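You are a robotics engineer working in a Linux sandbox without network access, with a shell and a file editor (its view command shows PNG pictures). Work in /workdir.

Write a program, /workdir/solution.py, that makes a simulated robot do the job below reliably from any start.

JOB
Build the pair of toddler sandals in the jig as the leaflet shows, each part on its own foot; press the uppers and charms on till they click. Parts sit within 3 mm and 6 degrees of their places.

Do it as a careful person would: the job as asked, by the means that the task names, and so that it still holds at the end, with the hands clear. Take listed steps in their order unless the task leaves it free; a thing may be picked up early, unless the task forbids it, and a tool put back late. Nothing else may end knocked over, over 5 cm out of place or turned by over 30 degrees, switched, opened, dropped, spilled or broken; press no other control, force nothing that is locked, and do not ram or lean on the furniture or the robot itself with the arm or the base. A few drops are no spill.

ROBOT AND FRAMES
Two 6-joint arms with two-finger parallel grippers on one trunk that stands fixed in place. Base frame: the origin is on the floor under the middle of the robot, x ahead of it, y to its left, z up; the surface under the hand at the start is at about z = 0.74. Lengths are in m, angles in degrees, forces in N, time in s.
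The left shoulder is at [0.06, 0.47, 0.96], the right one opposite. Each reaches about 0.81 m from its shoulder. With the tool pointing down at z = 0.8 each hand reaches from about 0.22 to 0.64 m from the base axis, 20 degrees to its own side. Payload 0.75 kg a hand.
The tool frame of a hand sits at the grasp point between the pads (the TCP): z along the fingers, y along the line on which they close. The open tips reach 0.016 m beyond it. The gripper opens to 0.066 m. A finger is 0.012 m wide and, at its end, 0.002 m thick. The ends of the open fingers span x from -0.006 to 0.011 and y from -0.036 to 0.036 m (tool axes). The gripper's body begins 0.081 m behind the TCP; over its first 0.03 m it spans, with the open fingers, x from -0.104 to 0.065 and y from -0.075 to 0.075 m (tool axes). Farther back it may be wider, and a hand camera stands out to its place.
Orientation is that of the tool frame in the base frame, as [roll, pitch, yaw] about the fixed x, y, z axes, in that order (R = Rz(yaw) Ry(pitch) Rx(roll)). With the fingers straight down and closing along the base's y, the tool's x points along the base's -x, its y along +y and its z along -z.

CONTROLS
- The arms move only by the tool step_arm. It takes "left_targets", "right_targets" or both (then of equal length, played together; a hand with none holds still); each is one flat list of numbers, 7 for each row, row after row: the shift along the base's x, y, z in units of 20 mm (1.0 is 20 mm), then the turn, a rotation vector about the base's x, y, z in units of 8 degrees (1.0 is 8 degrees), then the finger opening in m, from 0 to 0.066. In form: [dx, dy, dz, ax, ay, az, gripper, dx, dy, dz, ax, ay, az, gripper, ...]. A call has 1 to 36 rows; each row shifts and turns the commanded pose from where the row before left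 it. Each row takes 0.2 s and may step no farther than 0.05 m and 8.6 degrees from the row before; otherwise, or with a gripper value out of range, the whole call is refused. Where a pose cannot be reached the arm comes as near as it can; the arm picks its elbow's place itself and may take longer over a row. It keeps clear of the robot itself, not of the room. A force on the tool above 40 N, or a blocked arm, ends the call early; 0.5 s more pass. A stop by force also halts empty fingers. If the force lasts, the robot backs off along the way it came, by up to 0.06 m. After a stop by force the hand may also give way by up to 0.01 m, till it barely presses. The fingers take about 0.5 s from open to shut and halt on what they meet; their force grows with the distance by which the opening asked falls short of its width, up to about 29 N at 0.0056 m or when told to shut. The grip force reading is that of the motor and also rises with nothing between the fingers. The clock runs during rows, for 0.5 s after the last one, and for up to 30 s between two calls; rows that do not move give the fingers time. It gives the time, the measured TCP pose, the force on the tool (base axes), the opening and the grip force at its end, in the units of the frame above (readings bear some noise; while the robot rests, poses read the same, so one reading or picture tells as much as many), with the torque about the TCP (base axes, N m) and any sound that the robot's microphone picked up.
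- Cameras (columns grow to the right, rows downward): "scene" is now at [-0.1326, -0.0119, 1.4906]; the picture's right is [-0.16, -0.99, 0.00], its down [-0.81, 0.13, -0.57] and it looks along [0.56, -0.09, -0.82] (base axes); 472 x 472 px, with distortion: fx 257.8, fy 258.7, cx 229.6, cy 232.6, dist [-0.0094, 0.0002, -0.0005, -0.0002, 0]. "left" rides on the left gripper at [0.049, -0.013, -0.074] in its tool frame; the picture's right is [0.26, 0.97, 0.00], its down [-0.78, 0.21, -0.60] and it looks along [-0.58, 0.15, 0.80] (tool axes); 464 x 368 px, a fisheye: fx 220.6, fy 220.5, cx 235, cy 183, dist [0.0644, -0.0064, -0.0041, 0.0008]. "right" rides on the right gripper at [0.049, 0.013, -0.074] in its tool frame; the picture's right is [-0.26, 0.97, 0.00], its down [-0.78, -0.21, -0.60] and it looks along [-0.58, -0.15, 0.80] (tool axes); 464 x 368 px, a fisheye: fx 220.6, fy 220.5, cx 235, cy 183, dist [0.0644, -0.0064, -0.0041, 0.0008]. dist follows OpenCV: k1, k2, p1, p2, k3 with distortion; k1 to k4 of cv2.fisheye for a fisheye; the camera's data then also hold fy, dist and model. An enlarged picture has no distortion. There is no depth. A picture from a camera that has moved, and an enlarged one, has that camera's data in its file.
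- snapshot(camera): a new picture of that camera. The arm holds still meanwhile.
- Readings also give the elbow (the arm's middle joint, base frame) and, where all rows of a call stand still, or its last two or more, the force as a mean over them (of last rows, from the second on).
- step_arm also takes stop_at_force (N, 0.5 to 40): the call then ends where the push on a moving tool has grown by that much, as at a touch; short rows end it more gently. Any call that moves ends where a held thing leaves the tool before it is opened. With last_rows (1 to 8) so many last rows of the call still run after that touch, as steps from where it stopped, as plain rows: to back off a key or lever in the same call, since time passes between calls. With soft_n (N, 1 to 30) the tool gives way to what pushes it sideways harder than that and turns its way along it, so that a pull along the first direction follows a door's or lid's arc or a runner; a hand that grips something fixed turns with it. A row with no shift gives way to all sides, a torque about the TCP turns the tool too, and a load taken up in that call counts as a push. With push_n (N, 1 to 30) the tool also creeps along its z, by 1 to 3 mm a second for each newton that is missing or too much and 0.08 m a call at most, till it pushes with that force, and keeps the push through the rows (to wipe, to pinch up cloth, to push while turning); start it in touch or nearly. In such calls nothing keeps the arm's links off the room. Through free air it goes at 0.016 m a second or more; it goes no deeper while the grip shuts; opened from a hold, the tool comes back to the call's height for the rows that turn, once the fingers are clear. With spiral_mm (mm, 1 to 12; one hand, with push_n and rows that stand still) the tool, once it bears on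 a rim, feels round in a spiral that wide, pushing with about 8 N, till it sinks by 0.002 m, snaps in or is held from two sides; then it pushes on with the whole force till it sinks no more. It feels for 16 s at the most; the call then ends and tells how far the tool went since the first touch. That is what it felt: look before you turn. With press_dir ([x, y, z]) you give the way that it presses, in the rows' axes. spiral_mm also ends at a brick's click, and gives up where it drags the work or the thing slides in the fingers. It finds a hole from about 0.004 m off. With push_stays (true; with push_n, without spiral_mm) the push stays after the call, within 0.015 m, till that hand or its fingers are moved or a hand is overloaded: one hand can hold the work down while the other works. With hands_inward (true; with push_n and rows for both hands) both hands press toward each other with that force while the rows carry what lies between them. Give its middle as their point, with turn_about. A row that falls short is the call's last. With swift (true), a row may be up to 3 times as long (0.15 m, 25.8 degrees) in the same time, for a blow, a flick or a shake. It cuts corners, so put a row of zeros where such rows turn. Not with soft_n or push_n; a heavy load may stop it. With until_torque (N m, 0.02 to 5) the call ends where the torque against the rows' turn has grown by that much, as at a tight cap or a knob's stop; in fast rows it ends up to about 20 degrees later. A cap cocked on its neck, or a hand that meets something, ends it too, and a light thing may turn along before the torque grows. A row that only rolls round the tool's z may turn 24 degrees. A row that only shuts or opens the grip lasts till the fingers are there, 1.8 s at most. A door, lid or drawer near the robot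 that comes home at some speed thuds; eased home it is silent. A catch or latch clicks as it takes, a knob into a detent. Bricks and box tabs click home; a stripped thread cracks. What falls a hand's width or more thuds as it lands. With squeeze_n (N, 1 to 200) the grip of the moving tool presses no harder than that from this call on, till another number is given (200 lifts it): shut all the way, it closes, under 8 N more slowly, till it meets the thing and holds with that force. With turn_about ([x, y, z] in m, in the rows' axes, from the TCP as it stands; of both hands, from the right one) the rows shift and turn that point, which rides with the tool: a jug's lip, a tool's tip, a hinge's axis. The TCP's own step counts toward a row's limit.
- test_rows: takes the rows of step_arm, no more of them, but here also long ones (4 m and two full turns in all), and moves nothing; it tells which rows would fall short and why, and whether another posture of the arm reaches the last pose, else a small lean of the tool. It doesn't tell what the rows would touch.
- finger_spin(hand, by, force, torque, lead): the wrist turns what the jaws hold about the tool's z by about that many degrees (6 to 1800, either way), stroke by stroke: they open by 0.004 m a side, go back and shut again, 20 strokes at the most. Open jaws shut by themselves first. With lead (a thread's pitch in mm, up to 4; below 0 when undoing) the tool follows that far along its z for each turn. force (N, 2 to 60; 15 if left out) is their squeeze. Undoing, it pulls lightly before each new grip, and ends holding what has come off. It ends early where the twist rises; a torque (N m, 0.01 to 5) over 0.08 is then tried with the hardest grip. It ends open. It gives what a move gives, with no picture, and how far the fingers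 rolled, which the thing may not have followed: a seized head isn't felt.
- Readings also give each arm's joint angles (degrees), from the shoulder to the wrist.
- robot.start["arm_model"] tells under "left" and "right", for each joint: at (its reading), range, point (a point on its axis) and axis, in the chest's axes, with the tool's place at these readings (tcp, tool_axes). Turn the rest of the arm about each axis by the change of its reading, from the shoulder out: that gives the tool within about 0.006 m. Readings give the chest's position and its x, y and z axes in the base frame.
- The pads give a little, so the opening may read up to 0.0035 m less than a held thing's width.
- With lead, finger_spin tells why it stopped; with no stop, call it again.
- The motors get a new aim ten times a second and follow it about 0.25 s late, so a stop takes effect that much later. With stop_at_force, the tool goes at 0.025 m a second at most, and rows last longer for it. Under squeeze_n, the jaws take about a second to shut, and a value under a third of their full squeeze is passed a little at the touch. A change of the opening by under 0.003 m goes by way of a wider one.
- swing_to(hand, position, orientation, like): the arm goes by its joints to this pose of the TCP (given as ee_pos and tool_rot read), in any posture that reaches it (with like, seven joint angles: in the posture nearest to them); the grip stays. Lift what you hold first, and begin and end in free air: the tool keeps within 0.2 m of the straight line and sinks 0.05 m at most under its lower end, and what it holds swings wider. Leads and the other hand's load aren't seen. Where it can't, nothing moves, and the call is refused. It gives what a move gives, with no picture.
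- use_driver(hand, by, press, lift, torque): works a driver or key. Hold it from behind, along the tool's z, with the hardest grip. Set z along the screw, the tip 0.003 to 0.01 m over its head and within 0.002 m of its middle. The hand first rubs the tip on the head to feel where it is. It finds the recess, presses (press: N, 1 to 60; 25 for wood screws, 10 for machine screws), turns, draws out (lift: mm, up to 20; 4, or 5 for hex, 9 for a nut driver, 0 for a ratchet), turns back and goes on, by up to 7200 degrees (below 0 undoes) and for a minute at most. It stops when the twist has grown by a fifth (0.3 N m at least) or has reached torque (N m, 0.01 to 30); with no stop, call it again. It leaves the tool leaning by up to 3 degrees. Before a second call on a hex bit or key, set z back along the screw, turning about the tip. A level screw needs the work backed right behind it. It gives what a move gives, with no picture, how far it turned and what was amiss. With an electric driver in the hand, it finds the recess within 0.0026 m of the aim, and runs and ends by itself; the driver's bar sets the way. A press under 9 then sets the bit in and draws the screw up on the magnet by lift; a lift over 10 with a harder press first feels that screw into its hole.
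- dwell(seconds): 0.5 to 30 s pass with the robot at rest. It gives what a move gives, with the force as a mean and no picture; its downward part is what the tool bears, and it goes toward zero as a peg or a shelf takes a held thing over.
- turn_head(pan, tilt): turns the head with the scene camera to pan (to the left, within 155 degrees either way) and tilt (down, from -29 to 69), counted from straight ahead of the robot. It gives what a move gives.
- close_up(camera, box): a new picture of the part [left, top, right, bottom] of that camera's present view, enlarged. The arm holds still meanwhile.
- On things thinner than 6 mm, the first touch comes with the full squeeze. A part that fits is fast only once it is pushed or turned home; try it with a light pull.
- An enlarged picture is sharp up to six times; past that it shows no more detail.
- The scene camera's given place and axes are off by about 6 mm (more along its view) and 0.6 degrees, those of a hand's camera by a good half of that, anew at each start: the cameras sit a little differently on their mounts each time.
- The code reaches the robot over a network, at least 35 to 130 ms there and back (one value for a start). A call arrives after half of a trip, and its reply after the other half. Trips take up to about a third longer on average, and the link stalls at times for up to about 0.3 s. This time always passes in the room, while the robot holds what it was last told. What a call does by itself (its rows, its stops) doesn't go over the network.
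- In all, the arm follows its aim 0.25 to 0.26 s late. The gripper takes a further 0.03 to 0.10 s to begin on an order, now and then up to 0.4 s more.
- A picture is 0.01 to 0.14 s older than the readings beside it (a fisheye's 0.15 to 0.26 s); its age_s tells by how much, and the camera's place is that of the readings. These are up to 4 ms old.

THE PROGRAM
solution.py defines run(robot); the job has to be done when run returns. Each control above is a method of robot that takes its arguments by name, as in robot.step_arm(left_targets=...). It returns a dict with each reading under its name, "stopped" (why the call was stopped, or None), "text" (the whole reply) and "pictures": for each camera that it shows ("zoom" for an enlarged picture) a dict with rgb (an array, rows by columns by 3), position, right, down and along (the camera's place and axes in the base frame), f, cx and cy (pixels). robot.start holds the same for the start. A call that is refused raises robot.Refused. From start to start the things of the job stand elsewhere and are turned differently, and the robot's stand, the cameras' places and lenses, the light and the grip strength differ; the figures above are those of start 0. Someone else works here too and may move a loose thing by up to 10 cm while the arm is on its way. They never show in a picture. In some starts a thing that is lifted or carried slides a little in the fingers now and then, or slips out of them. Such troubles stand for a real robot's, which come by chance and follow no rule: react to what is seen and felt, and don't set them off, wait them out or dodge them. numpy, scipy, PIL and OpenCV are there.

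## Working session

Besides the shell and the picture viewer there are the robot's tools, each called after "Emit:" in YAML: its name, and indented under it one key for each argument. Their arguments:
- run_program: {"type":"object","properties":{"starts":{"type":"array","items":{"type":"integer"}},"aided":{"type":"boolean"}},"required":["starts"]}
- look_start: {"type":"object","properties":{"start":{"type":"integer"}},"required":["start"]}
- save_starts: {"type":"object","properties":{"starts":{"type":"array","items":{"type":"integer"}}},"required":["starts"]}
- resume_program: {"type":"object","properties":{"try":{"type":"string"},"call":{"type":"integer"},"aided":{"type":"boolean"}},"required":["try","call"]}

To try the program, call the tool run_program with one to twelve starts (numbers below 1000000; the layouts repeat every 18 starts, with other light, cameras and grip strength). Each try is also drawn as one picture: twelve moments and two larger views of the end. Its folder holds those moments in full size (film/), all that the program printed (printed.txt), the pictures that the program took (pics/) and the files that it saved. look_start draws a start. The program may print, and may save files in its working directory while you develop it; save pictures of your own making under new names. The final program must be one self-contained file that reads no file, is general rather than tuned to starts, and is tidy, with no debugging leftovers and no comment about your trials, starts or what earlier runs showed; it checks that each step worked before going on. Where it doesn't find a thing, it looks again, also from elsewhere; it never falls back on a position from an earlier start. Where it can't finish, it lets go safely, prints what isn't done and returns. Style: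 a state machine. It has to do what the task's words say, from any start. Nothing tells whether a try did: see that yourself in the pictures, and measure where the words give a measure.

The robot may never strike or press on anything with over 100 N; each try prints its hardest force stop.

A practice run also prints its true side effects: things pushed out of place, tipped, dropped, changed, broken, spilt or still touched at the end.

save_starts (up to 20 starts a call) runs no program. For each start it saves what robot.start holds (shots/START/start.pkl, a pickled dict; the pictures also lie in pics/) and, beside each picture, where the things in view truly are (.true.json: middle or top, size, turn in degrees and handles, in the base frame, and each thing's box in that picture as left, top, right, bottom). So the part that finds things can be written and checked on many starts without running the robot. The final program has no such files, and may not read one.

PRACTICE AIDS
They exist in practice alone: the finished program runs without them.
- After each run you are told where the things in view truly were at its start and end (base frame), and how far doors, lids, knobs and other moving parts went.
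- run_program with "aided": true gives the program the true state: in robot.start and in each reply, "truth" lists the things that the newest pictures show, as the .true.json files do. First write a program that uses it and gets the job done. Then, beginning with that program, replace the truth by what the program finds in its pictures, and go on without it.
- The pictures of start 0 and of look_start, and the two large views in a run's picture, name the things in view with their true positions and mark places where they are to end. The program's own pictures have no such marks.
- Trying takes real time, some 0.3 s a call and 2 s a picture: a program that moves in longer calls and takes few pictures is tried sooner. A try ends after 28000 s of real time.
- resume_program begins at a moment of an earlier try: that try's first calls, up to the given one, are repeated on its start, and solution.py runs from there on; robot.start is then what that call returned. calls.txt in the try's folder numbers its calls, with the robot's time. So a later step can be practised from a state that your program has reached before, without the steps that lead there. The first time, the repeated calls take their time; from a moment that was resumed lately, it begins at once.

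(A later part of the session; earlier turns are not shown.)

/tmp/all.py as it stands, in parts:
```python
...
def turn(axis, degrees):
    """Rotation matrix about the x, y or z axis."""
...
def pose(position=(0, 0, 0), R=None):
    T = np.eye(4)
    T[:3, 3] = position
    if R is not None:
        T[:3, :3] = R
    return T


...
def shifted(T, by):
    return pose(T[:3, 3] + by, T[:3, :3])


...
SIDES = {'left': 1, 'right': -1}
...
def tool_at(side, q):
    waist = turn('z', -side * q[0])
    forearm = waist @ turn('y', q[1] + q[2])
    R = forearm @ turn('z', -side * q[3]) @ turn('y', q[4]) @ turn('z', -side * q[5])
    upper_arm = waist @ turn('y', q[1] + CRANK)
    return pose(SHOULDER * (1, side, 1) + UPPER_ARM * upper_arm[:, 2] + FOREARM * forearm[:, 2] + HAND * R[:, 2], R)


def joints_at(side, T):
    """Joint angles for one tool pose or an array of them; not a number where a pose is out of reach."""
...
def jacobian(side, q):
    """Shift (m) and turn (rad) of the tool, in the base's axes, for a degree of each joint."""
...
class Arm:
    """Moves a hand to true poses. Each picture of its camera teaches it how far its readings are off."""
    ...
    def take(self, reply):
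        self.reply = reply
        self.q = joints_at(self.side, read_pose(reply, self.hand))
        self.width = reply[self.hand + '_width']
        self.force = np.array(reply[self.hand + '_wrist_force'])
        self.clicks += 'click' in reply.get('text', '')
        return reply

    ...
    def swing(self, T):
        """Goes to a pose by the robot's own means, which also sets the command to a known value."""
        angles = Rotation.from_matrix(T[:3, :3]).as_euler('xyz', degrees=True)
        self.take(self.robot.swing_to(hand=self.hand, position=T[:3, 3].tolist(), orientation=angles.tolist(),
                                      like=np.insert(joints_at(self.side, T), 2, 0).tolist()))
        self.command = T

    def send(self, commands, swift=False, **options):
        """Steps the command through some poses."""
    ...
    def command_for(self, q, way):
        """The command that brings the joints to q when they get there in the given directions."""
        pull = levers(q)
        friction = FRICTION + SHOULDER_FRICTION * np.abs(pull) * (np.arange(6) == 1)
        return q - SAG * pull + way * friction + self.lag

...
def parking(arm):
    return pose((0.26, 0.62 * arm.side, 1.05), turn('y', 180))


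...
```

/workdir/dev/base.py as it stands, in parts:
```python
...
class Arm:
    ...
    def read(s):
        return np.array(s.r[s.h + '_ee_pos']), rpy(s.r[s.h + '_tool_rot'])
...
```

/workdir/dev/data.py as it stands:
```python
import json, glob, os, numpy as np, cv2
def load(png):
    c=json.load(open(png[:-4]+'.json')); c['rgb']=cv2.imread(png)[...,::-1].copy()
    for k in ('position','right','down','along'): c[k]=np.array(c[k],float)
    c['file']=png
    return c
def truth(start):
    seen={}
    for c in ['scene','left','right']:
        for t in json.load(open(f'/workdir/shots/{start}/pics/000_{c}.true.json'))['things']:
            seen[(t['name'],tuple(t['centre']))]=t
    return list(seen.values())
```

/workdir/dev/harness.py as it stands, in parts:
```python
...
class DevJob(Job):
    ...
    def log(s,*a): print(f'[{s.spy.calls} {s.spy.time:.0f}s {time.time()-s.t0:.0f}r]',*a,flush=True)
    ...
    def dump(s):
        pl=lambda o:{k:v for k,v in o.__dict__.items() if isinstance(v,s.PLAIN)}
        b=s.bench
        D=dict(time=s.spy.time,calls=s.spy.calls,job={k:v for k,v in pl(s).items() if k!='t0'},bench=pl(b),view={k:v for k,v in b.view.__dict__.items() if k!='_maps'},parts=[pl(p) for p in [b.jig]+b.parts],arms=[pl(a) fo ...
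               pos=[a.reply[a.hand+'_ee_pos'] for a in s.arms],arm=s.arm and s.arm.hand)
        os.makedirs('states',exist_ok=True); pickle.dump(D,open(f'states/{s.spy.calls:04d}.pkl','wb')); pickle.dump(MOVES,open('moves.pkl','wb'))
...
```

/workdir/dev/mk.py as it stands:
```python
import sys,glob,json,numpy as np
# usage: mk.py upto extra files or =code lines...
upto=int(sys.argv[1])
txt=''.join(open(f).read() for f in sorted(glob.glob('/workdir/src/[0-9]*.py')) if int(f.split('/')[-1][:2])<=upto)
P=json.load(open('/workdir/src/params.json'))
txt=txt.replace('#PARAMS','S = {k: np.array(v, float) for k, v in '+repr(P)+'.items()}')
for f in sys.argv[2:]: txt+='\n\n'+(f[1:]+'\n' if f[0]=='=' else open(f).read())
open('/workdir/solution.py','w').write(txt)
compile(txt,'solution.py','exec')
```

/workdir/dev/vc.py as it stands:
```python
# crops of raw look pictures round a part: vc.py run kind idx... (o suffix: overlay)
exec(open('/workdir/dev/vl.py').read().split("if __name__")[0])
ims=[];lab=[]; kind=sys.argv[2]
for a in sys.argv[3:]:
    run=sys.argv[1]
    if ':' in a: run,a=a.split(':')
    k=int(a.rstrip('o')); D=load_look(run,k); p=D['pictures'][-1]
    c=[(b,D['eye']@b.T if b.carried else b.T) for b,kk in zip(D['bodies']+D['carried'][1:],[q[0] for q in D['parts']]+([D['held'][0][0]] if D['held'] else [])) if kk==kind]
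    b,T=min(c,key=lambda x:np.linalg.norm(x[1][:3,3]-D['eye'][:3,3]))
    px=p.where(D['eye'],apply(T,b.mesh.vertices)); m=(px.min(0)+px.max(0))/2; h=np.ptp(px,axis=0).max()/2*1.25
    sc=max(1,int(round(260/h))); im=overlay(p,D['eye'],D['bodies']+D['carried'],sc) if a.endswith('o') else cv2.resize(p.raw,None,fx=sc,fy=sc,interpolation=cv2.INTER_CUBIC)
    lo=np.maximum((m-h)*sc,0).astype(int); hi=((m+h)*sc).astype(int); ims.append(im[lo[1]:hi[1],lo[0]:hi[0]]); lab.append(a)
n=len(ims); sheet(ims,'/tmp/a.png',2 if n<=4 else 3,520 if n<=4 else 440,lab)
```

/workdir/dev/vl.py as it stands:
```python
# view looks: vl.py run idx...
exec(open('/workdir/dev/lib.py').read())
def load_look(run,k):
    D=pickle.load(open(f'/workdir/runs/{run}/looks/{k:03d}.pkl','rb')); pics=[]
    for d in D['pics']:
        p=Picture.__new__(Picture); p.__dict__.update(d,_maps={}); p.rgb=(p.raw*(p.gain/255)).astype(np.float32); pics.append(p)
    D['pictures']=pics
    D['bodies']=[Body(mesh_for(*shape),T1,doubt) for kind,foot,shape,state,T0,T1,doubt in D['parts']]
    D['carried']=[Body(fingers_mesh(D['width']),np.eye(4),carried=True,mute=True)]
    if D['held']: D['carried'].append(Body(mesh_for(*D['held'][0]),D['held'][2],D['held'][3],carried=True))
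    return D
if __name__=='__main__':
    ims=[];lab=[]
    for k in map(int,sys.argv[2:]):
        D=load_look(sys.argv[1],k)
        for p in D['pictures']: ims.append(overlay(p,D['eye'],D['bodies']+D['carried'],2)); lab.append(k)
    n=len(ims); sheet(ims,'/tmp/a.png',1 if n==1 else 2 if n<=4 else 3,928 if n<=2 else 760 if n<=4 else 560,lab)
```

View /tmp/a.png

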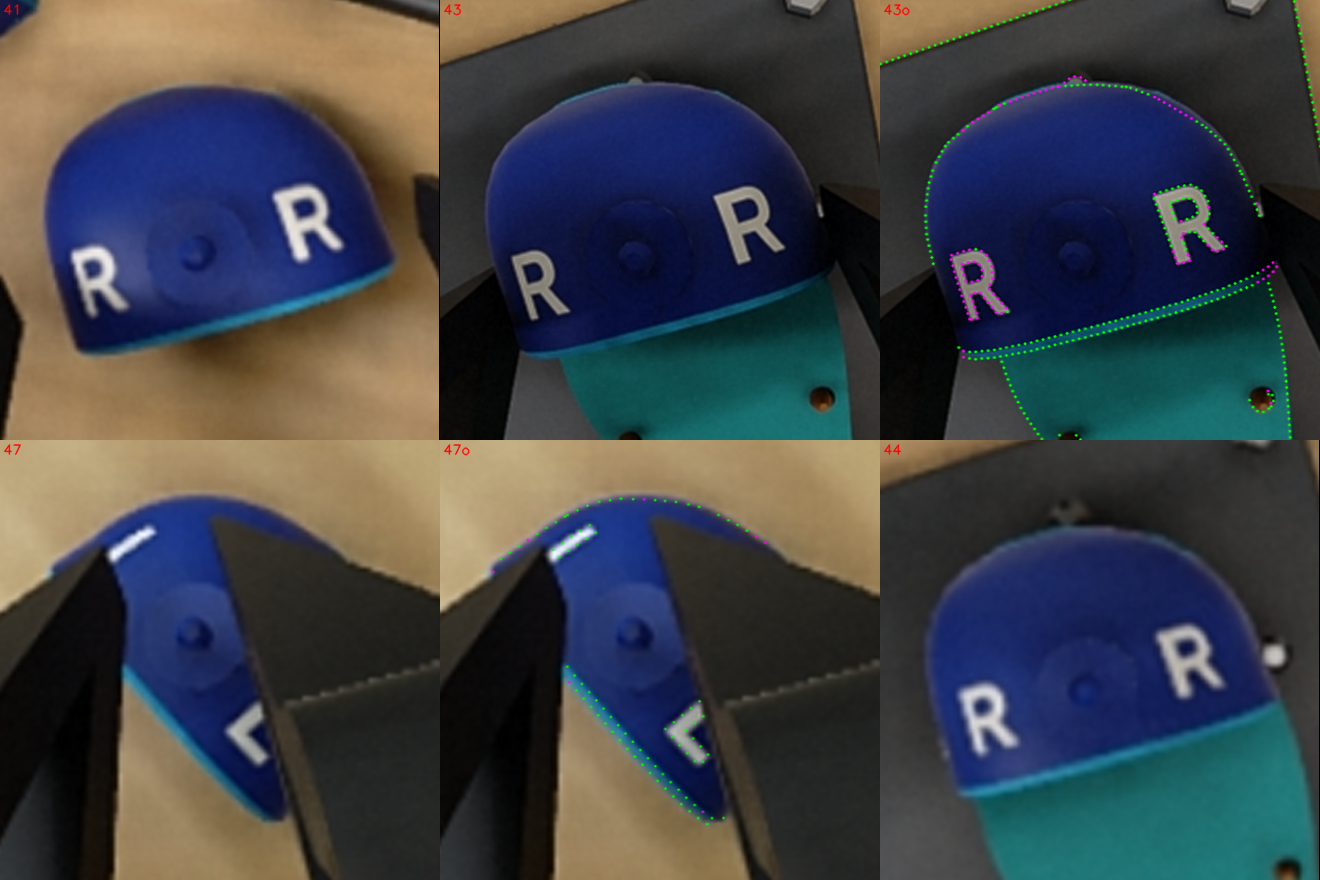

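```bash
cd /workdir; python3 dev/vc.py 015_start3 flower 60 61o 62 62o 63 66o
```

```text
(no output)
```

View /tmp/a.png

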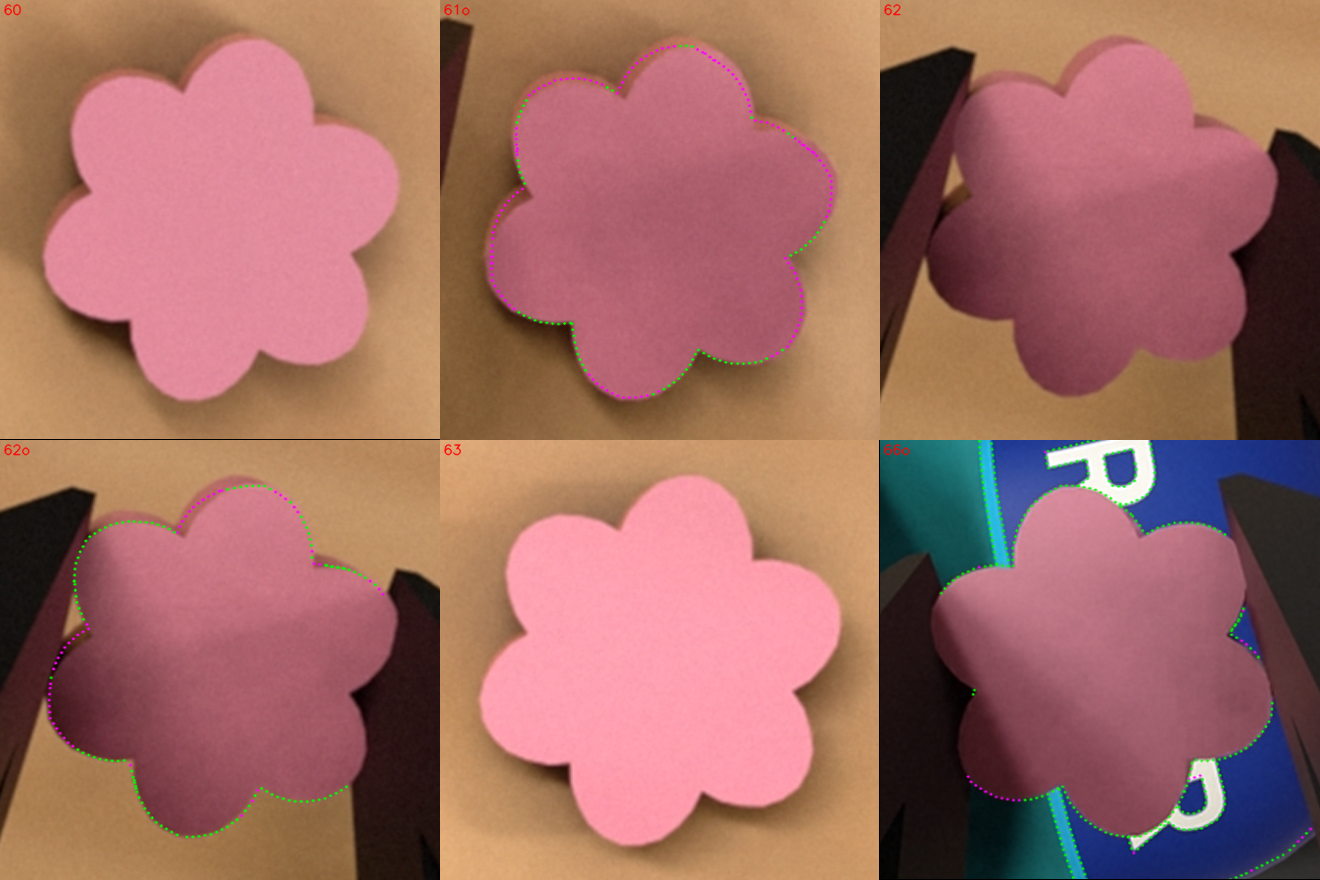

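```bash
cd /workdir; cat > /tmp/t.py <<'EOF'
exec(open('/workdir/dev/lib.py').read())
np.set_printoptions(precision=2,suppress=True,linewidth=200,formatter={'float':lambda x:f'{x:5.2f}'})
for run,t0,t1 in (('015_start0',176,189),('015_start6',283,297),('015_start6',318,333)):
    M=pickle.load(open(f'/workdir/runs/{run}/moves.pkl','rb')); last=None; t=0
    print(run)
    for m in M:
        if 'late' in m:
            if t0<t<t1: print('      creep',m['late']-last)
            continue
        t=m['t']; last=m['end']
        if t0<t<t1:
            s=SIDES[m['hand']]; e=m['end']-m['path'][-1]
            print(f"{t:.1f} n{len(m['path'])} step",m['path'][-1]-m['start'],'err',e,'lag',m['lag'],'mm',(jacobian(s,m['end'])@e)[:3]*1e3)
EOF
python3 /tmp/t.py; cat dev/exp5.py dev/exp6.py | head -50
```

```text
015_start0
179.2 n16 step [-10.24 -0.13 -5.40 -49.21 -5.43 -216.61] err [ 0.24 -0.24 -0.06  0.20  0.29  0.33] lag [ 0.00  0.00  0.00  0.00  0.00  0.00] mm [-1.61  1.84  2.11]
      creep [-0.06  0.29 -0.49  0.06  0.21 -0.20]
183.2 n6 step [ 0.66  6.00  2.50 -7.72 -7.43  9.12] err [-0.17 -0.07 -0.05  0.22 -0.12 -0.60] lag [ 0.00  0.00  0.00  0.00  0.00  0.00] mm [ 1.10 -0.29  0.82]
      creep [-0.01  0.34 -0.61  0.19  0.38 -0.31]
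186.7 n2 step [ 0.17  0.34 -0.30  0.14  0.85  1.47] err [-0.02 -0.01 -0.03  0.12  0.09 -0.18] lag [ 0.00  0.00  0.00  0.00  0.00  0.00] mm [-0.08 -0.15  0.10]
187.9 n2 step [ 0.02  0.43  0.04 -0.38 -0.47  0.51] err [-0.01 -0.30 -0.21  0.09  0.23 -0.19] lag [ 0.00  0.00  0.00  0.00  0.00  0.00] mm [ 1.27  0.79  3.59]
015_start6
285.8 n6 step [ 0.36  5.11  1.83 -1.44 -7.14  2.18] err [-0.05  0.01 -0.38  0.09  0.44 -1.05] lag [ 0.00  0.00  0.00  0.00  0.00  0.00] mm [ 0.80  0.08  1.61]
      creep [ 0.07  0.23 -0.52 -0.31  0.46  0.20]
289.3 n2 step [-0.28  0.55 -0.41  1.45  0.08 -0.19] err [-0.20 -0.07 -0.19  0.06  0.21 -0.73] lag [ 0.00  0.00  0.00  0.00  0.00  0.00] mm [ 1.89  1.50  1.74]
290.5 n2 step [ 0.20  0.07  0.19 -0.06 -0.21  0.73] err [ 0.01  0.08 -0.32  0.69  0.29 -0.82] lag [ 0.08  0.03  0.08 -0.02 -0.08  0.25] mm [-0.51 -1.31  0.55]
291.7 n2 step [-0.01 -0.08  0.32 -0.69 -0.29  0.82] err [-0.03  0.02 -0.02  0.30 -0.10 -1.02] lag [ 0.08 -0.00  0.21 -0.25 -0.20  0.25] mm [-0.00 -0.40 -0.06]
292.9 n2 step [ 0.03 -0.02  0.02 -0.30  0.10  1.02] err [-0.02  0.00  0.01  0.38  0.29 -0.97] lag [ 0.09 -0.01  0.21 -0.25 -0.16  0.25] mm [-1.01  0.29 -0.76]
294.1 n2 step [ 0.02 -0.00 -0.01 -0.38 -0.29  0.97] err [ 0.00 -0.01 -0.40  0.09  0.15 -0.85] lag [ 0.09 -0.01  0.21 -0.25 -0.25  0.25] mm [ 1.09 -1.10  2.54]
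295.5 n3 step [-0.00  0.39  0.37 -0.17 -0.49  0.94] err [ 0.02 -0.18 -0.29 -0.08  0.03 -0.78] lag [ 0.09 -0.01  0.21 -0.25 -0.25  0.25] mm [ 1.39 -1.31  4.05]
015_start6
318.3 n11 step [65.71 26.11 -55.65 -17.56 -28.64 125.69] err [ 0.28 -0.27 -0.11 -0.01  0.27 -0.29] lag [ 0.00  0.00  0.00  0.00  0.00  0.00] mm [-2.48  2.38  3.44]
      creep [-0.03  0.12 -0.30  0.21  0.05 -0.12]
322.4 n6 step [-0.23  5.11  1.22  0.54 -5.84 -2.01] err [-0.06 -0.04 -0.05  0.03 -0.49  0.24] lag [ 0.00  0.00  0.00  0.00  0.00  0.00] mm [ 1.90  0.67  1.77]
      creep [-0.05  0.23 -0.42  0.26  0.09 -0.16]
325.9 n2 step [ 0.43 -0.32  1.24 -1.56 -0.87  1.13] err [-0.11  0.14 -0.68  0.23  0.49 -0.21] lag [ 0.00  0.00  0.00  0.00  0.00  0.00] mm [ 1.40  0.71  2.13]
327.1 n2 step [ 0.11 -0.14  0.68 -0.23 -0.49  0.21] err [-0.04  0.02  0.26 -0.11 -0.63 -0.02] lag [ 0.04 -0.06  0.25 -0.09 -0.20  0.08] mm [ 1.01 -0.29 -0.87]
328.4 n2 step [ 0.04 -0.02 -0.26  0.11  0.63  0.02] err [-0.03  0.02  0.05 -0.16 -0.09  0.04] lag [ 0.06 -0.07  0.15 -0.05  0.06  0.09] mm [ 0.51 -0.49 -0.38]
329.6 n2 step [ 0.03 -0.02 -0.05  0.16  0.09 -0.04] err [-0.02 -0.04  0.16 -0.15 -0.15  0.03] lag [ 0.07 -0.07  0.13  0.01  0.09  0.08] mm [ 0.31 -0.59 -0.38]
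330.8 n2 step [ 0.02  0.04 -0.16  0.15  0.15 -0.03] err [-0.02  0.04 -0.55 -0.07  0.72  0.02] lag [ 0.08 -0.06  0.06  0.07  0.15  0.06] mm [ 0.31  0.30  1.93]
332.2 n3 step [ 0.02  0.33  0.52  0.16 -1.05 -0.13] err [-0.03 -0.05 -0.41  0.26  0.53 -0.01] lag [ 0.08 -0.06  0.06  0.07  0.15  0.06] mm [ 0.11  0.81  2.53]
import pickle, time
def run(robot):
    s=robot.start; rows={}
    for h,sd in SIDES.items():
        R0=Rotation.from_euler('xyz',s[h+'_tool_rot'],degrees=True).as_matrix()
        d=(np.array([0.26,0.62*sd,1.05])-s[h+'_ee_pos'])/16/0.02
        rows[h+'_targets']=[float(v) for v in list(d)+[0,0,0,0.066]]*16
    robot.step_arm(**rows)
    t0=time.time(); b=Bench(robot); b.overview(0,52)
    pics=b.search([b.jig]+b.parts,b.tiles())
    print('missing',[p.name for p in [b.jig]+b.parts if p.T is None],len(b.sightings),time.time()-t0)
    b.calibrate(pics)
    pickle.dump(dict(parts={(p.kind,p.foot):p.T for p in [b.jig]+b.parts},table=b.table,leaflet=b.leaflet,eye=b.eye,scores=[{k:v.score for k,v in s.items()} for s in b.sightings]),open('survey.pkl','wb'))
import pickle
np.set_printoptions(precision=2,suppress=True,linewidth=200)
MOVES=[]
def leaning(heading,tilt,flip): return turn('z',heading)@turn('y',180-tilt)@turn('z',180*flip)
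def run(robot):
    import os; print(os.getcwd(), os.path.exists('/workdir/src/params.json'), os.cpu_count())
    L=Arm(robot,'left'); R=Arm(robot,'right'); log=[]
    t=robot.start['time']; L.swing(pose((0.3,0.40,0.95),leaning(0,0,0))); print('swing',L.reply['time']-t, list(L.reply.keys()))
    for y in (0.1,0.25,0.6):
      for x in (0.17,0.20,0.23):
        r=robot.test_rows(left_targets=[(x-0.3)/0.02,(y-0.4)/0.02,0,0,0,0,0.066]+[0,0,-0.5,0,0,0,0.066]*20); print(x,y,r['text'][:230].replace('\n',' '))
    L.swing(pose((0.26,0.62,1.05),leaning(0,0,0)))
    def show(tag):
        qc=joints_at(-1,R.command); T=tool_at(-1,R.q)
        log.append(dict(tag=tag,qc=qc,q=R.q,F=R.force,M=R.reply['right_wrist_torque']))
        print(tag,'p',(T[:3,3]-T0[:3,3])*1000,'cmd-read',qc-R.q,'F',R.force,R.reply['right_wrist_torque'],R.reply['stopped'],round(R.reply['time'],1))
    T0=pose((0.445,-0.11,0.80),leaning(0,30,1)); R.opening=0.0
    R.swing(shifted(T0,(0,0,0.08))); R.send([T0,T0]); show('free')
    for k in range(1,15):
        R.send([shifted(T0,(0,0,-0.006*k))]*2); show(f'down{k*6}')
        if abs(R.force[2])>28: break
    R.send([T0,T0]); show('up')
    R.send([shifted(T0,(0,0,-0.02))]*2); show('near')
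    for n in (5,15,25):
        R.take(robot.step_arm(right_targets=[0,0,0,0,0,0,0.0]*10,push_n=n,press_dir=[0,0,-1])); show(f'push{n}'); print(R.reply['text'][:300].replace('\n',' '))
    R.send([R.command]*2); show('still')
    R.send([shifted(R.command,(0,0,0.03))]*2); show('up30')
    R.send([shifted(R.command,(0,0,-0.06))],stop_at_force=6); show('stop'); print(R.reply['text'][:300].replace('\n',' '))
    R.send([shifted(R.command,(0,0,0.03))]*2); show('up30')
    print(R.reply['text'])
    pickle.dump(log,open('log.pkl','wb'))
```

```bash
cd /workdir; cat > dev/exp8.py <<'EOF'
import pickle
MOVES=[]
np.set_printoptions(precision=2,suppress=True,linewidth=200,formatter={'float':lambda x:f'{x:5.2f}'})
def run(robot):
    f=open('log.txt','w'); rng=np.random.default_rng(1); log=[]
    L=Arm(robot,'left'); R=Arm(robot,'right')
    L.swing(parking(L)); R.opening=0.03
    for xyz,head in (((0.53,-0.12,0.80),-150),((0.56,0.02,0.80),-60)):
        T0=pose(xyz,turn('z',head)@turn('y',180+26)); R.swing(shifted(T0,(0,0,0.05))); q0=joints_at(-1,T0); c0=R.command_for(q0,0)
        fr=R.command_for(q0,np.ones(6))-c0
        print('q0',q0,'fr',fr,file=f)
        def show(tag):
            T=tool_at(-1,R.q); ja=np.delete(R.reply['right_joint angles'],2)
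            print(f'{tag:10s} t{R.reply["time"]:6.1f}','mm',(T-T0)[:3,3]*1e3,'q-q0',R.q-q0,'ja-q0',ja-q0,file=f); log.append((tag,R.reply['time'],q0,R.q,ja))
        def go(cs): R.send([tool_at(-1,c) for c in cs])
        for sgn in (1,-1):
            go([c0-sgn*2]*2); go([c0+sgn*fr*k-sgn*2*(1-k) for k in (0.4,0.8,1,1)]); show(f'arrive{sgn}')
            for d in (0.5,1,3,6): R.take(robot.dwell(seconds=d)); show('dwell')
        for k in range(4):
            w=rng.choice([-1,1],6); go([c0+w*1.5]*2)
            go([c0+fr*a*(-1)**i for i,a in enumerate(np.linspace(1.8,0.4,8)) for _ in range(2)]+[c0,c0]); show('dither2')
            R.take(robot.dwell(seconds=4)); show('dwell')
        for k in range(4):
            w=rng.choice([-1,1],6); go([c0+w*1.5]*2)
            go([c0+fr*a*(-1)**i for i,a in enumerate(np.linspace(2.5,0.5,12))]+[c0,c0]); show('dither1')
        for k in range(3):
            w=rng.choice([-1,1],6); go([c0+w*1.5]*2); go([c0]*2); show('plain')
            R.take(robot.dwell(seconds=8)); show('dwell8')
    pickle.dump(log,open('log.pkl','wb'))
EOF
python3 dev/mk.py 99 dev/exp8.py
```

```text
(no output)
```

Emit:
run_program:
  starts: [6]
  aided: true

```text
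start 6: the program crashed; ended at 128 s after 44 calls; force stops 0; side effects: none; picture: runs/016_start6/film.png
truly, at the start (base frame, m): left outsole middle [0.549, 0.179, 0.755], turned -98.0 degrees; left midsole middle [0.551, -0.299, 0.744], turned -80.0 degrees; left footbed middle [0.738, 0.354, 0.744], turned 146.0 degrees; heel cushion middle [0.348, -0.238, 0.744], turned -119.0 degrees; ball cushion middle [0.386, -0.009, 0.744], turned 163.0 degrees; right outsole middle [0.698, -0.435, 0.755], turned 104.0 degrees; right midsole middle [0.433, 0.325, 0.744], turned -92.0 degrees; right footbed middle [0.56, -0.204, 0.744], turned -88.0 degrees; heel cushion middle [0.411, -0.486, 0.744], turned -43.0 degrees; ball cushion middle [0.386, -0.105, 0.744], turned -106.0 degrees; left toe cap middle [0.366, -0.337, 0.757], turned -139.0 degrees; clover charm middle [0.369, -0.182, 0.744], turned 91.0 degrees; left instep strap middle [0.392, 0.068, 0.762], turned 46.0 degrees; star charm middle [0.39, 0.135, 0.744], turned 7.0 degrees; left heel cup middle [0.418, -0.239, 0.76], turned 100.0 degrees; right toe cap middle [0.5, 0.434, 0.757], turned 174.0 degrees
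truly, at the end (base frame, m): left outsole middle [0.549, 0.179, 0.755], turned -98.0 degrees; left midsole middle [0.551, -0.299, 0.744], turned -80.0 degrees; left footbed middle [0.738, 0.354, 0.744], turned 146.0 degrees; heel cushion middle [0.348, -0.238, 0.744], turned -119.0 degrees; ball cushion middle [0.386, -0.009, 0.744], turned 163.0 degrees; right outsole middle [0.698, -0.435, 0.755], turned 104.0 degrees; right midsole middle [0.433, 0.325, 0.744], turned -92.0 degrees; right footbed middle [0.56, -0.204, 0.744], turned -88.0 degrees; heel cushion middle [0.411, -0.486, 0.744], turned -43.0 degrees; ball cushion middle [0.386, -0.105, 0.744], turned -106.0 degrees; left toe cap middle [0.366, -0.337, 0.757], turned -139.0 degrees; clover charm middle [0.369, -0.182, 0.744], turned 91.0 degrees; left instep strap middle [0.392, 0.068, 0.762], turned 46.0 degrees; star charm middle [0.39, 0.135, 0.744], turned 7.0 degrees; left heel cup middle [0.418, -0.239, 0.76], turned 100.0 degrees; right toe cap middle [0.5, 0.434, 0.757], turned 174.0 degrees
Traceback (most recent call last):
  File "solution.py", line 1960, in run
    T0=pose(xyz,turn('z',head)@turn('y',180+26)); R.swing(shifted(T0,(0,0,0.05))); q0=joints_at(-1,T0); c0=R.command_for(q0,0)
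                                                  ~~~~~~~^^^^^^^^^^^^^^^^^^^^^^^^
  File "solution.py", line 1203, in swing
    self.take(self.robot.swing_to(hand=self.hand, position=T[:3, 3].tolist(), orientation=angles.tolist(),
              ~~~~~~~~~~~~~~~~~~~^^^^^^^^^^^^^^^^^^^^^^^^^^^^^^^^^^^^^^^^^^^^^^^^^^^^^^^^^^^^^^^^^^^^^^^^^
Refused: NaN is not a number from -1000 to 1000
```

```bash
cd /workdir; cat runs/016_start6/log.txt
```

```text
q0 [37.84 42.35 80.27 -6.53 31.76 -167.39] fr [ 0.33  0.72  0.37  0.10  0.07  0.15]
arrive1    t   9.0 mm [-0.00  1.20  1.70] q-q0 [ 0.08 -0.25  0.28 -0.03 -0.54 -0.17] ja-q0 [ 0.06 -0.15  0.13 -0.07 -0.46 -0.21]
dwell      t  10.1 mm [-0.50  1.00  0.10] q-q0 [ 0.09 -0.09  0.26  0.02 -0.48 -0.20] ja-q0 [ 0.06  0.05  0.13 -0.07 -0.46 -0.11]
dwell      t  11.7 mm [-1.30  0.50 -1.00] q-q0 [ 0.12 -0.02  0.26 -0.09 -0.24 -0.07] ja-q0 [ 0.16  0.05  0.13 -0.07 -0.36 -0.11]
dwell      t  15.3 mm [-1.50  0.60 -1.50] q-q0 [ 0.14  0.06  0.19 -0.06 -0.14 -0.07] ja-q0 [ 0.16  0.15  0.13 -0.07 -0.26 -0.11]
dwell      t  21.9 mm [-2.20  0.70 -2.80] q-q0 [ 0.20  0.15  0.26 -0.10 -0.21  0.01] ja-q0 [ 0.16  0.25  0.23 -0.07 -0.26 -0.11]
arrive-1   t  24.4 mm [-1.00 -0.50 -2.30] q-q0 [ 0.02  0.14  0.18 -0.03 -0.12  0.51] ja-q0 [-0.04  0.25  0.03  0.03 -0.16  0.49]
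dwell      t  25.5 mm [-0.40 -0.50 -1.70] q-q0 [-0.01  0.12  0.12 -0.02 -0.14  0.47] ja-q0 [-0.04  0.25  0.03  0.03 -0.16  0.49]
dwell      t  27.1 mm [ 0.00 -0.00 -1.10] q-q0 [ 0.01  0.12  0.01 -0.07 -0.13  0.52] ja-q0 [-0.04  0.15 -0.07  0.03 -0.16  0.39]
dwell      t  30.7 mm [ 1.10 -0.10  0.40] q-q0 [-0.11  0.01 -0.05  0.16 -0.19  0.21] ja-q0 [-0.04  0.05 -0.17  0.03 -0.16  0.39]
dwell      t  37.3 mm [ 2.10  0.30  3.00] q-q0 [-0.12 -0.16 -0.23  0.09 -0.03 -0.29] ja-q0 [-0.14 -0.05 -0.37  0.03 -0.06 -0.31]
dither2    t  42.5 mm [ 0.60  1.20  0.40] q-q0 [ 0.06  0.09 -0.19 -0.03 -0.09 -0.02] ja-q0 [ 0.06  0.15 -0.27  0.13 -0.16 -0.21]
dwell      t  47.1 mm [ 0.70  1.10  0.60] q-q0 [ 0.04  0.07 -0.20 -0.01 -0.07 -0.05] ja-q0 [ 0.06  0.15 -0.27  0.13 -0.16 -0.21]
dither2    t  52.3 mm [-0.10  0.00 -0.20] q-q0 [-0.05 -0.08  0.27  0.24 -0.43  0.03] ja-q0 [-0.04  0.05  0.13  0.13 -0.46  0.09]
dwell      t  57.0 mm [ 0.00 -0.00  0.10] q-q0 [-0.06 -0.10  0.24  0.25 -0.38  0.01] ja-q0 [-0.04 -0.05  0.13  0.13 -0.46  0.09]
dither2    t  62.2 mm [ 0.30  0.10 -0.20] q-q0 [-0.00  0.00  0.11 -0.10 -0.31  0.09] ja-q0 [-0.04  0.15  0.03 -0.17 -0.36  0.09]
dwell      t  66.8 mm [ 0.10  0.10 -0.10] q-q0 [ 0.01 -0.04  0.17 -0.12 -0.32  0.12] ja-q0 [-0.04  0.05  0.03 -0.17 -0.36  0.09]
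dither2    t  72.0 mm [-0.80  0.30 -0.40] q-q0 [ 0.07 -0.04  0.16  0.00 -0.13 -0.03] ja-q0 [ 0.06  0.05  0.03 -0.07 -0.06 -0.01]
dwell      t  76.6 mm [-0.60  0.40 -0.00] q-q0 [ 0.06 -0.04  0.08  0.02 -0.04 -0.05] ja-q0 [ 0.06  0.05 -0.07 -0.07 -0.06 -0.01]
dither1    t  81.7 mm [ 0.60 -1.00  0.40] q-q0 [-0.13 -0.10  0.15  0.08 -0.16 -0.01] ja-q0 [-0.14 -0.05  0.03  0.13 -0.16 -0.11]
dither1    t  86.5 mm [-1.00 -0.00 -1.00] q-q0 [ 0.05 -0.07  0.39  0.00 -0.43 -0.30] ja-q0 [ 0.06  0.05  0.33  0.03 -0.56 -0.41]
dither1    t  91.3 mm [-0.90  0.70 -0.30] q-q0 [ 0.08 -0.10  0.33  0.10 -0.46  0.08] ja-q0 [ 0.06  0.05  0.23  0.23 -0.46 -0.11]
dither1    t  96.3 mm [-0.80 -0.60  1.00] q-q0 [-0.01 -0.28  0.32  0.06 -0.05 -0.33] ja-q0 [-0.04 -0.15  0.23  0.13 -0.16 -0.31]
plain      t  98.4 mm [-0.80  3.30 -2.60] q-q0 [ 0.15  0.48 -0.35  0.81 -0.22 -0.36] ja-q0 [ 0.16  0.55 -0.37  0.73 -0.26 -0.31]
dwell8     t 107.0 mm [-1.40  2.50 -2.30] q-q0 [ 0.16  0.33 -0.15  0.65 -0.15 -0.22] ja-q0 [ 0.16  0.45 -0.17  0.73 -0.26 -0.41]
plain      t 109.0 mm [-3.40  1.10  2.90] q-q0 [ 0.28 -0.81  1.08 -0.08 -0.67  0.33] ja-q0 [ 0.26 -0.75  1.03  0.03 -0.76  0.19]
dwell8     t 117.6 mm [-2.00  1.60  3.80] q-q0 [ 0.20 -0.75  0.82  0.13 -0.71  0.07] ja-q0 [ 0.16 -0.65  0.73  0.03 -0.76  0.09]
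plain      t 119.6 mm [ 1.40 -1.00 -5.00] q-q0 [-0.19  0.67 -0.22  0.08 -0.36  0.24] ja-q0 [-0.24  0.75 -0.27  0.13 -0.36  0.19]
dwell8     t 128.2 mm [ 0.60 -1.10 -4.30] q-q0 [-0.14  0.51 -0.10  0.06 -0.22  0.11] ja-q0 [-0.14  0.55 -0.17  0.13 -0.36 -0.01]
```

```bash
cd /workdir; cat > dev/exp8.py <<'EOF'
import pickle
MOVES=[]
np.set_printoptions(precision=2,suppress=True,linewidth=250,formatter={'float':lambda x:f'{x:5.2f}'})
def run(robot):
    f=open('log.txt','w'); rng=np.random.default_rng(1); log=[]
    L=Arm(robot,'left'); R=Arm(robot,'right')
    L.swing(parking(L)); R.opening=0.03
    for xyz,head in (((0.53,-0.12,0.80),-150),((0.45,-0.1,0.80),-90)):
        T0=pose(xyz,turn('z',head)@turn('y',180+26)); R.swing(shifted(T0,(0,0,0.05))); q0=joints_at(-1,T0); c0=R.command_for(q0,0)
        fr=R.command_for(q0,np.ones(6))-c0; J=jacobian(-1,q0)
        print('q0',q0,'fr',fr,file=f)
        def go(cs): R.send([tool_at(-1,c) for c in cs])
        go([c0+fr*a*(-1)**i for i,a in enumerate(np.linspace(1.8,0.4,8)) for _ in range(2)]+[c0,c0])
        for j in (3,4,0,1,2):
            P=tool_at(-1,R.q)[:3,3]; out=[]; side=[]; amp=0.2 if j>2 else 0.3
            steps=np.r_[1:5,3:-5:-1,-3:1]*amp
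            for s in steps:
                go([c0+np.eye(6)[j]*s]*2); d=tool_at(-1,R.q)[:3,3]-P; a=d@J[:3,j]/(J[:3,j]@J[:3,j]); out.append(a); side.append(np.linalg.norm(d-a*J[:3,j])*1e3)
            print('joint',j,'mm/deg',round(np.linalg.norm(J[:3,j])*1e3,1),file=f); print(' cmd',steps,file=f); print(' got',np.array(out),file=f); print(' sid',np.array(side),file=f)
            go([c0+fr*a*(-1)**i for i,a in enumerate(np.linspace(1.8,0.4,8)) for _ in range(2)]+[c0,c0])
EOF
python3 dev/mk.py 99 dev/exp8.py
```

```text
(no output)
```

Emit:
run_program:
  starts: [6]
  aided: true

```text
start 6: the program ran to its end; ended at 224 s after 175 calls; force stops 0; side effects: none; picture: runs/017_start6/film.png
truly, at the start (base frame, m): left outsole middle [0.549, 0.179, 0.755], turned -98.0 degrees; left midsole middle [0.551, -0.299, 0.744], turned -80.0 degrees; left footbed middle [0.738, 0.354, 0.744], turned 146.0 degrees; heel cushion middle [0.348, -0.238, 0.744], turned -119.0 degrees; ball cushion middle [0.386, -0.009, 0.744], turned 163.0 degrees; right outsole middle [0.698, -0.435, 0.755], turned 104.0 degrees; right midsole middle [0.433, 0.325, 0.744], turned -92.0 degrees; right footbed middle [0.56, -0.204, 0.744], turned -88.0 degrees; heel cushion middle [0.411, -0.486, 0.744], turned -43.0 degrees; ball cushion middle [0.386, -0.105, 0.744], turned -106.0 degrees; left toe cap middle [0.366, -0.337, 0.757], turned -139.0 degrees; clover charm middle [0.369, -0.182, 0.744], turned 91.0 degrees; left instep strap middle [0.392, 0.068, 0.762], turned 46.0 degrees; star charm middle [0.39, 0.135, 0.744], turned 7.0 degrees; left heel cup middle [0.418, -0.239, 0.76], turned 100.0 degrees; right toe cap middle [0.5, 0.434, 0.757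], turned 174.0 degrees
truly, at the end (base frame, m): left outsole middle [0.549, 0.179, 0.755], turned -98.0 degrees; left midsole middle [0.551, -0.299, 0.744], turned -80.0 degrees; left footbed middle [0.738, 0.354, 0.744], turned 146.0 degrees; heel cushion middle [0.348, -0.238, 0.744], turned -119.0 degrees; ball cushion middle [0.386, -0.009, 0.744], turned 163.0 degrees; right outsole middle [0.698, -0.435, 0.755], turned 104.0 degrees; right midsole middle [0.433, 0.325, 0.744], turned -92.0 degrees; right footbed middle [0.56, -0.204, 0.744], turned -88.0 degrees; heel cushion middle [0.411, -0.486, 0.744], turned -43.0 degrees; ball cushion middle [0.386, -0.105, 0.744], turned -106.0 degrees; left toe cap middle [0.366, -0.337, 0.757], turned -139.0 degrees; clover charm middle [0.369, -0.182, 0.744], turned 91.0 degrees; left instep strap middle [0.392, 0.068, 0.762], turned 46.0 degrees; star charm middle [0.39, 0.135, 0.744], turned 7.0 degrees; left heel cup middle [0.418, -0.239, 0.76], turned 100.0 degrees; right toe cap middle [0.5, 0.434, 0.757], turned 174.0 degrees
```

```bash
cd /workdir; cat runs/017_start6/log.txt
```

```text
q0 [37.84 42.35 80.27 -6.53 31.76 -167.39] fr [ 0.33  0.72  0.37  0.10  0.07  0.15]
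joint 3 mm/deg 1.8
 cmd [ 0.20  0.40  0.60  0.80  0.60  0.40  0.20  0.00 -0.20 -0.40 -0.60 -0.80 -0.60 -0.40 -0.20  0.00]
 got [ 0.01 -0.03  0.96  0.92  0.92  0.80  0.80  0.27 -0.04 -0.05 -0.05 -0.67 -0.67 -0.67 -0.25 -0.25]
 sid [ 1.90  1.80  1.46  1.39  1.35  1.24  1.24  0.35  0.70  0.83  0.83  1.28  1.28  1.28  1.32  1.19]
joint 4 mm/deg 3.5
 cmd [ 0.20  0.40  0.60  0.80  0.60  0.40  0.20  0.00 -0.20 -0.40 -0.60 -0.80 -0.60 -0.40 -0.20  0.00]
 got [-0.03 -0.04  0.47  0.39  0.39  0.37  0.41 -0.23 -0.25 -0.36 -1.12 -1.12 -1.12 -1.33 -0.55 -0.55]
 sid [ 0.09  0.17  0.24  0.31  0.31  0.40  0.46  0.39  0.36  0.83  0.77  0.77  0.77  0.74  0.79  0.79]
joint 0 mm/deg 10.2
 cmd [ 0.30  0.60  0.90  1.20  0.90  0.60  0.30  0.00 -0.30 -0.60 -0.90 -1.20 -0.90 -0.60 -0.30  0.00]
 got [ 0.00  0.26  0.67  1.12  1.05  1.00  0.65  0.44  0.06 -0.32 -0.51 -0.77 -0.81 -0.74 -0.55 -0.30]
 sid [ 0.10  0.47  1.34  0.85  0.33  0.50  0.60  1.11  2.14  2.02  1.92  2.18  2.30  1.80  2.12  1.98]
joint 1 mm/deg 10.6
 cmd [ 0.30  0.60  0.90  1.20  0.90  0.60  0.30  0.00 -0.30 -0.60 -0.90 -1.20 -0.90 -0.60 -0.30  0.00]
 got [-0.07 -0.04 -0.03  0.41  0.47  0.42  0.49  0.36  0.39  0.34 -0.12 -0.22 -0.31 -0.37 -0.40 -0.31]
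 sid [ 0.65  0.49  0.56  0.64  0.66  0.45  1.12  0.76  0.53  0.71  1.04  0.49  0.66  1.04  1.05  0.08]
joint 2 mm/deg 8.4
 cmd [ 0.30  0.60  0.90  1.20  0.90  0.60  0.30  0.00 -0.30 -0.60 -0.90 -1.20 -0.90 -0.60 -0.30  0.00]
 got [ 0.02  0.41  0.56  1.01  1.26  1.08  0.68  0.43  0.00 -0.10 -0.48 -0.65 -0.74 -0.69 -0.75 -0.46]
 sid [ 0.34  1.01  0.30  0.68  0.55  0.62  0.50  0.46  0.64  0.24  0.46  0.40  0.56  0.83  0.91  0.27]
q0 [35.91 39.47 85.94 31.32 43.08 104.89] fr [ 0.33  0.71  0.37  0.10  0.07  0.15]
joint 3 mm/deg 2.4
 cmd [ 0.20  0.40  0.60  0.80  0.60  0.40  0.20  0.00 -0.20 -0.40 -0.60 -0.80 -0.60 -0.40 -0.20  0.00]
 got [ 0.00  0.55  0.57  0.58  0.60  0.60  0.61  0.57 -0.15 -0.11 -0.13 -0.71 -0.08 -0.08 -0.05  0.43]
 sid [ 0.00  0.20  0.28  0.19  0.26  0.26  0.81  0.67  0.64  0.65  0.45  0.34  0.10  0.10  0.98  0.96]
joint 4 mm/deg 3.5
 cmd [ 0.20  0.40  0.60  0.80  0.60  0.40  0.20  0.00 -0.20 -0.40 -0.60 -0.80 -0.60 -0.40 -0.20  0.00]
 got [ 0.07  0.13  1.24  0.91  0.92  0.92  0.95  0.91 -0.06 -0.03 -0.05 -0.08 -0.12 -0.18  0.06  0.06]
 sid [ 0.09  0.11  1.07  0.68  0.77  0.73  0.79  1.03  0.38  0.36  0.47  0.48  0.51  0.46  0.48  0.48]
joint 0 mm/deg 9.4
 cmd [ 0.30  0.60  0.90  1.20  0.90  0.60  0.30  0.00 -0.30 -0.60 -0.90 -1.20 -0.90 -0.60 -0.30  0.00]
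 got [ 0.04  0.40  0.67  1.01  1.02  1.01  0.78  0.52  0.07 -0.10 -0.49 -0.74 -0.75 -0.78 -0.52 -0.24]
 sid [ 0.86  0.60  2.17  1.59  0.64  0.70  1.75  1.07  1.31  1.35  0.89  1.45  1.18  0.71  1.55  1.46]
joint 1 mm/deg 9.7
 cmd [ 0.30  0.60  0.90  1.20  0.90  0.60  0.30  0.00 -0.30 -0.60 -0.90 -1.20 -0.90 -0.60 -0.30  0.00]
 got [ 0.01 -0.03  0.01  0.24  0.29  0.31  0.23  0.21  0.18  0.17 -0.11 -0.48 -0.54 -0.54 -0.53 -0.55]
 sid [ 0.40  0.59  0.14  0.27  1.23  1.72  0.82  1.00  0.58  0.95  0.56  1.12  0.56  0.34  0.52  0.71]
joint 2 mm/deg 8.0
 cmd [ 0.30  0.60  0.90  1.20  0.90  0.60  0.30  0.00 -0.30 -0.60 -0.90 -1.20 -0.90 -0.60 -0.30  0.00]
 got [ 0.20  0.43  0.83  0.95  1.08  0.96  0.95  0.57  0.12  0.04 -0.32 -0.65 -0.73 -0.67 -0.57 -0.24]
 sid [ 0.36  0.53  0.98  0.70  1.39  0.75  1.07  0.99  1.31  1.22  1.04  1.27  0.76  1.35  0.83  0.49]
```

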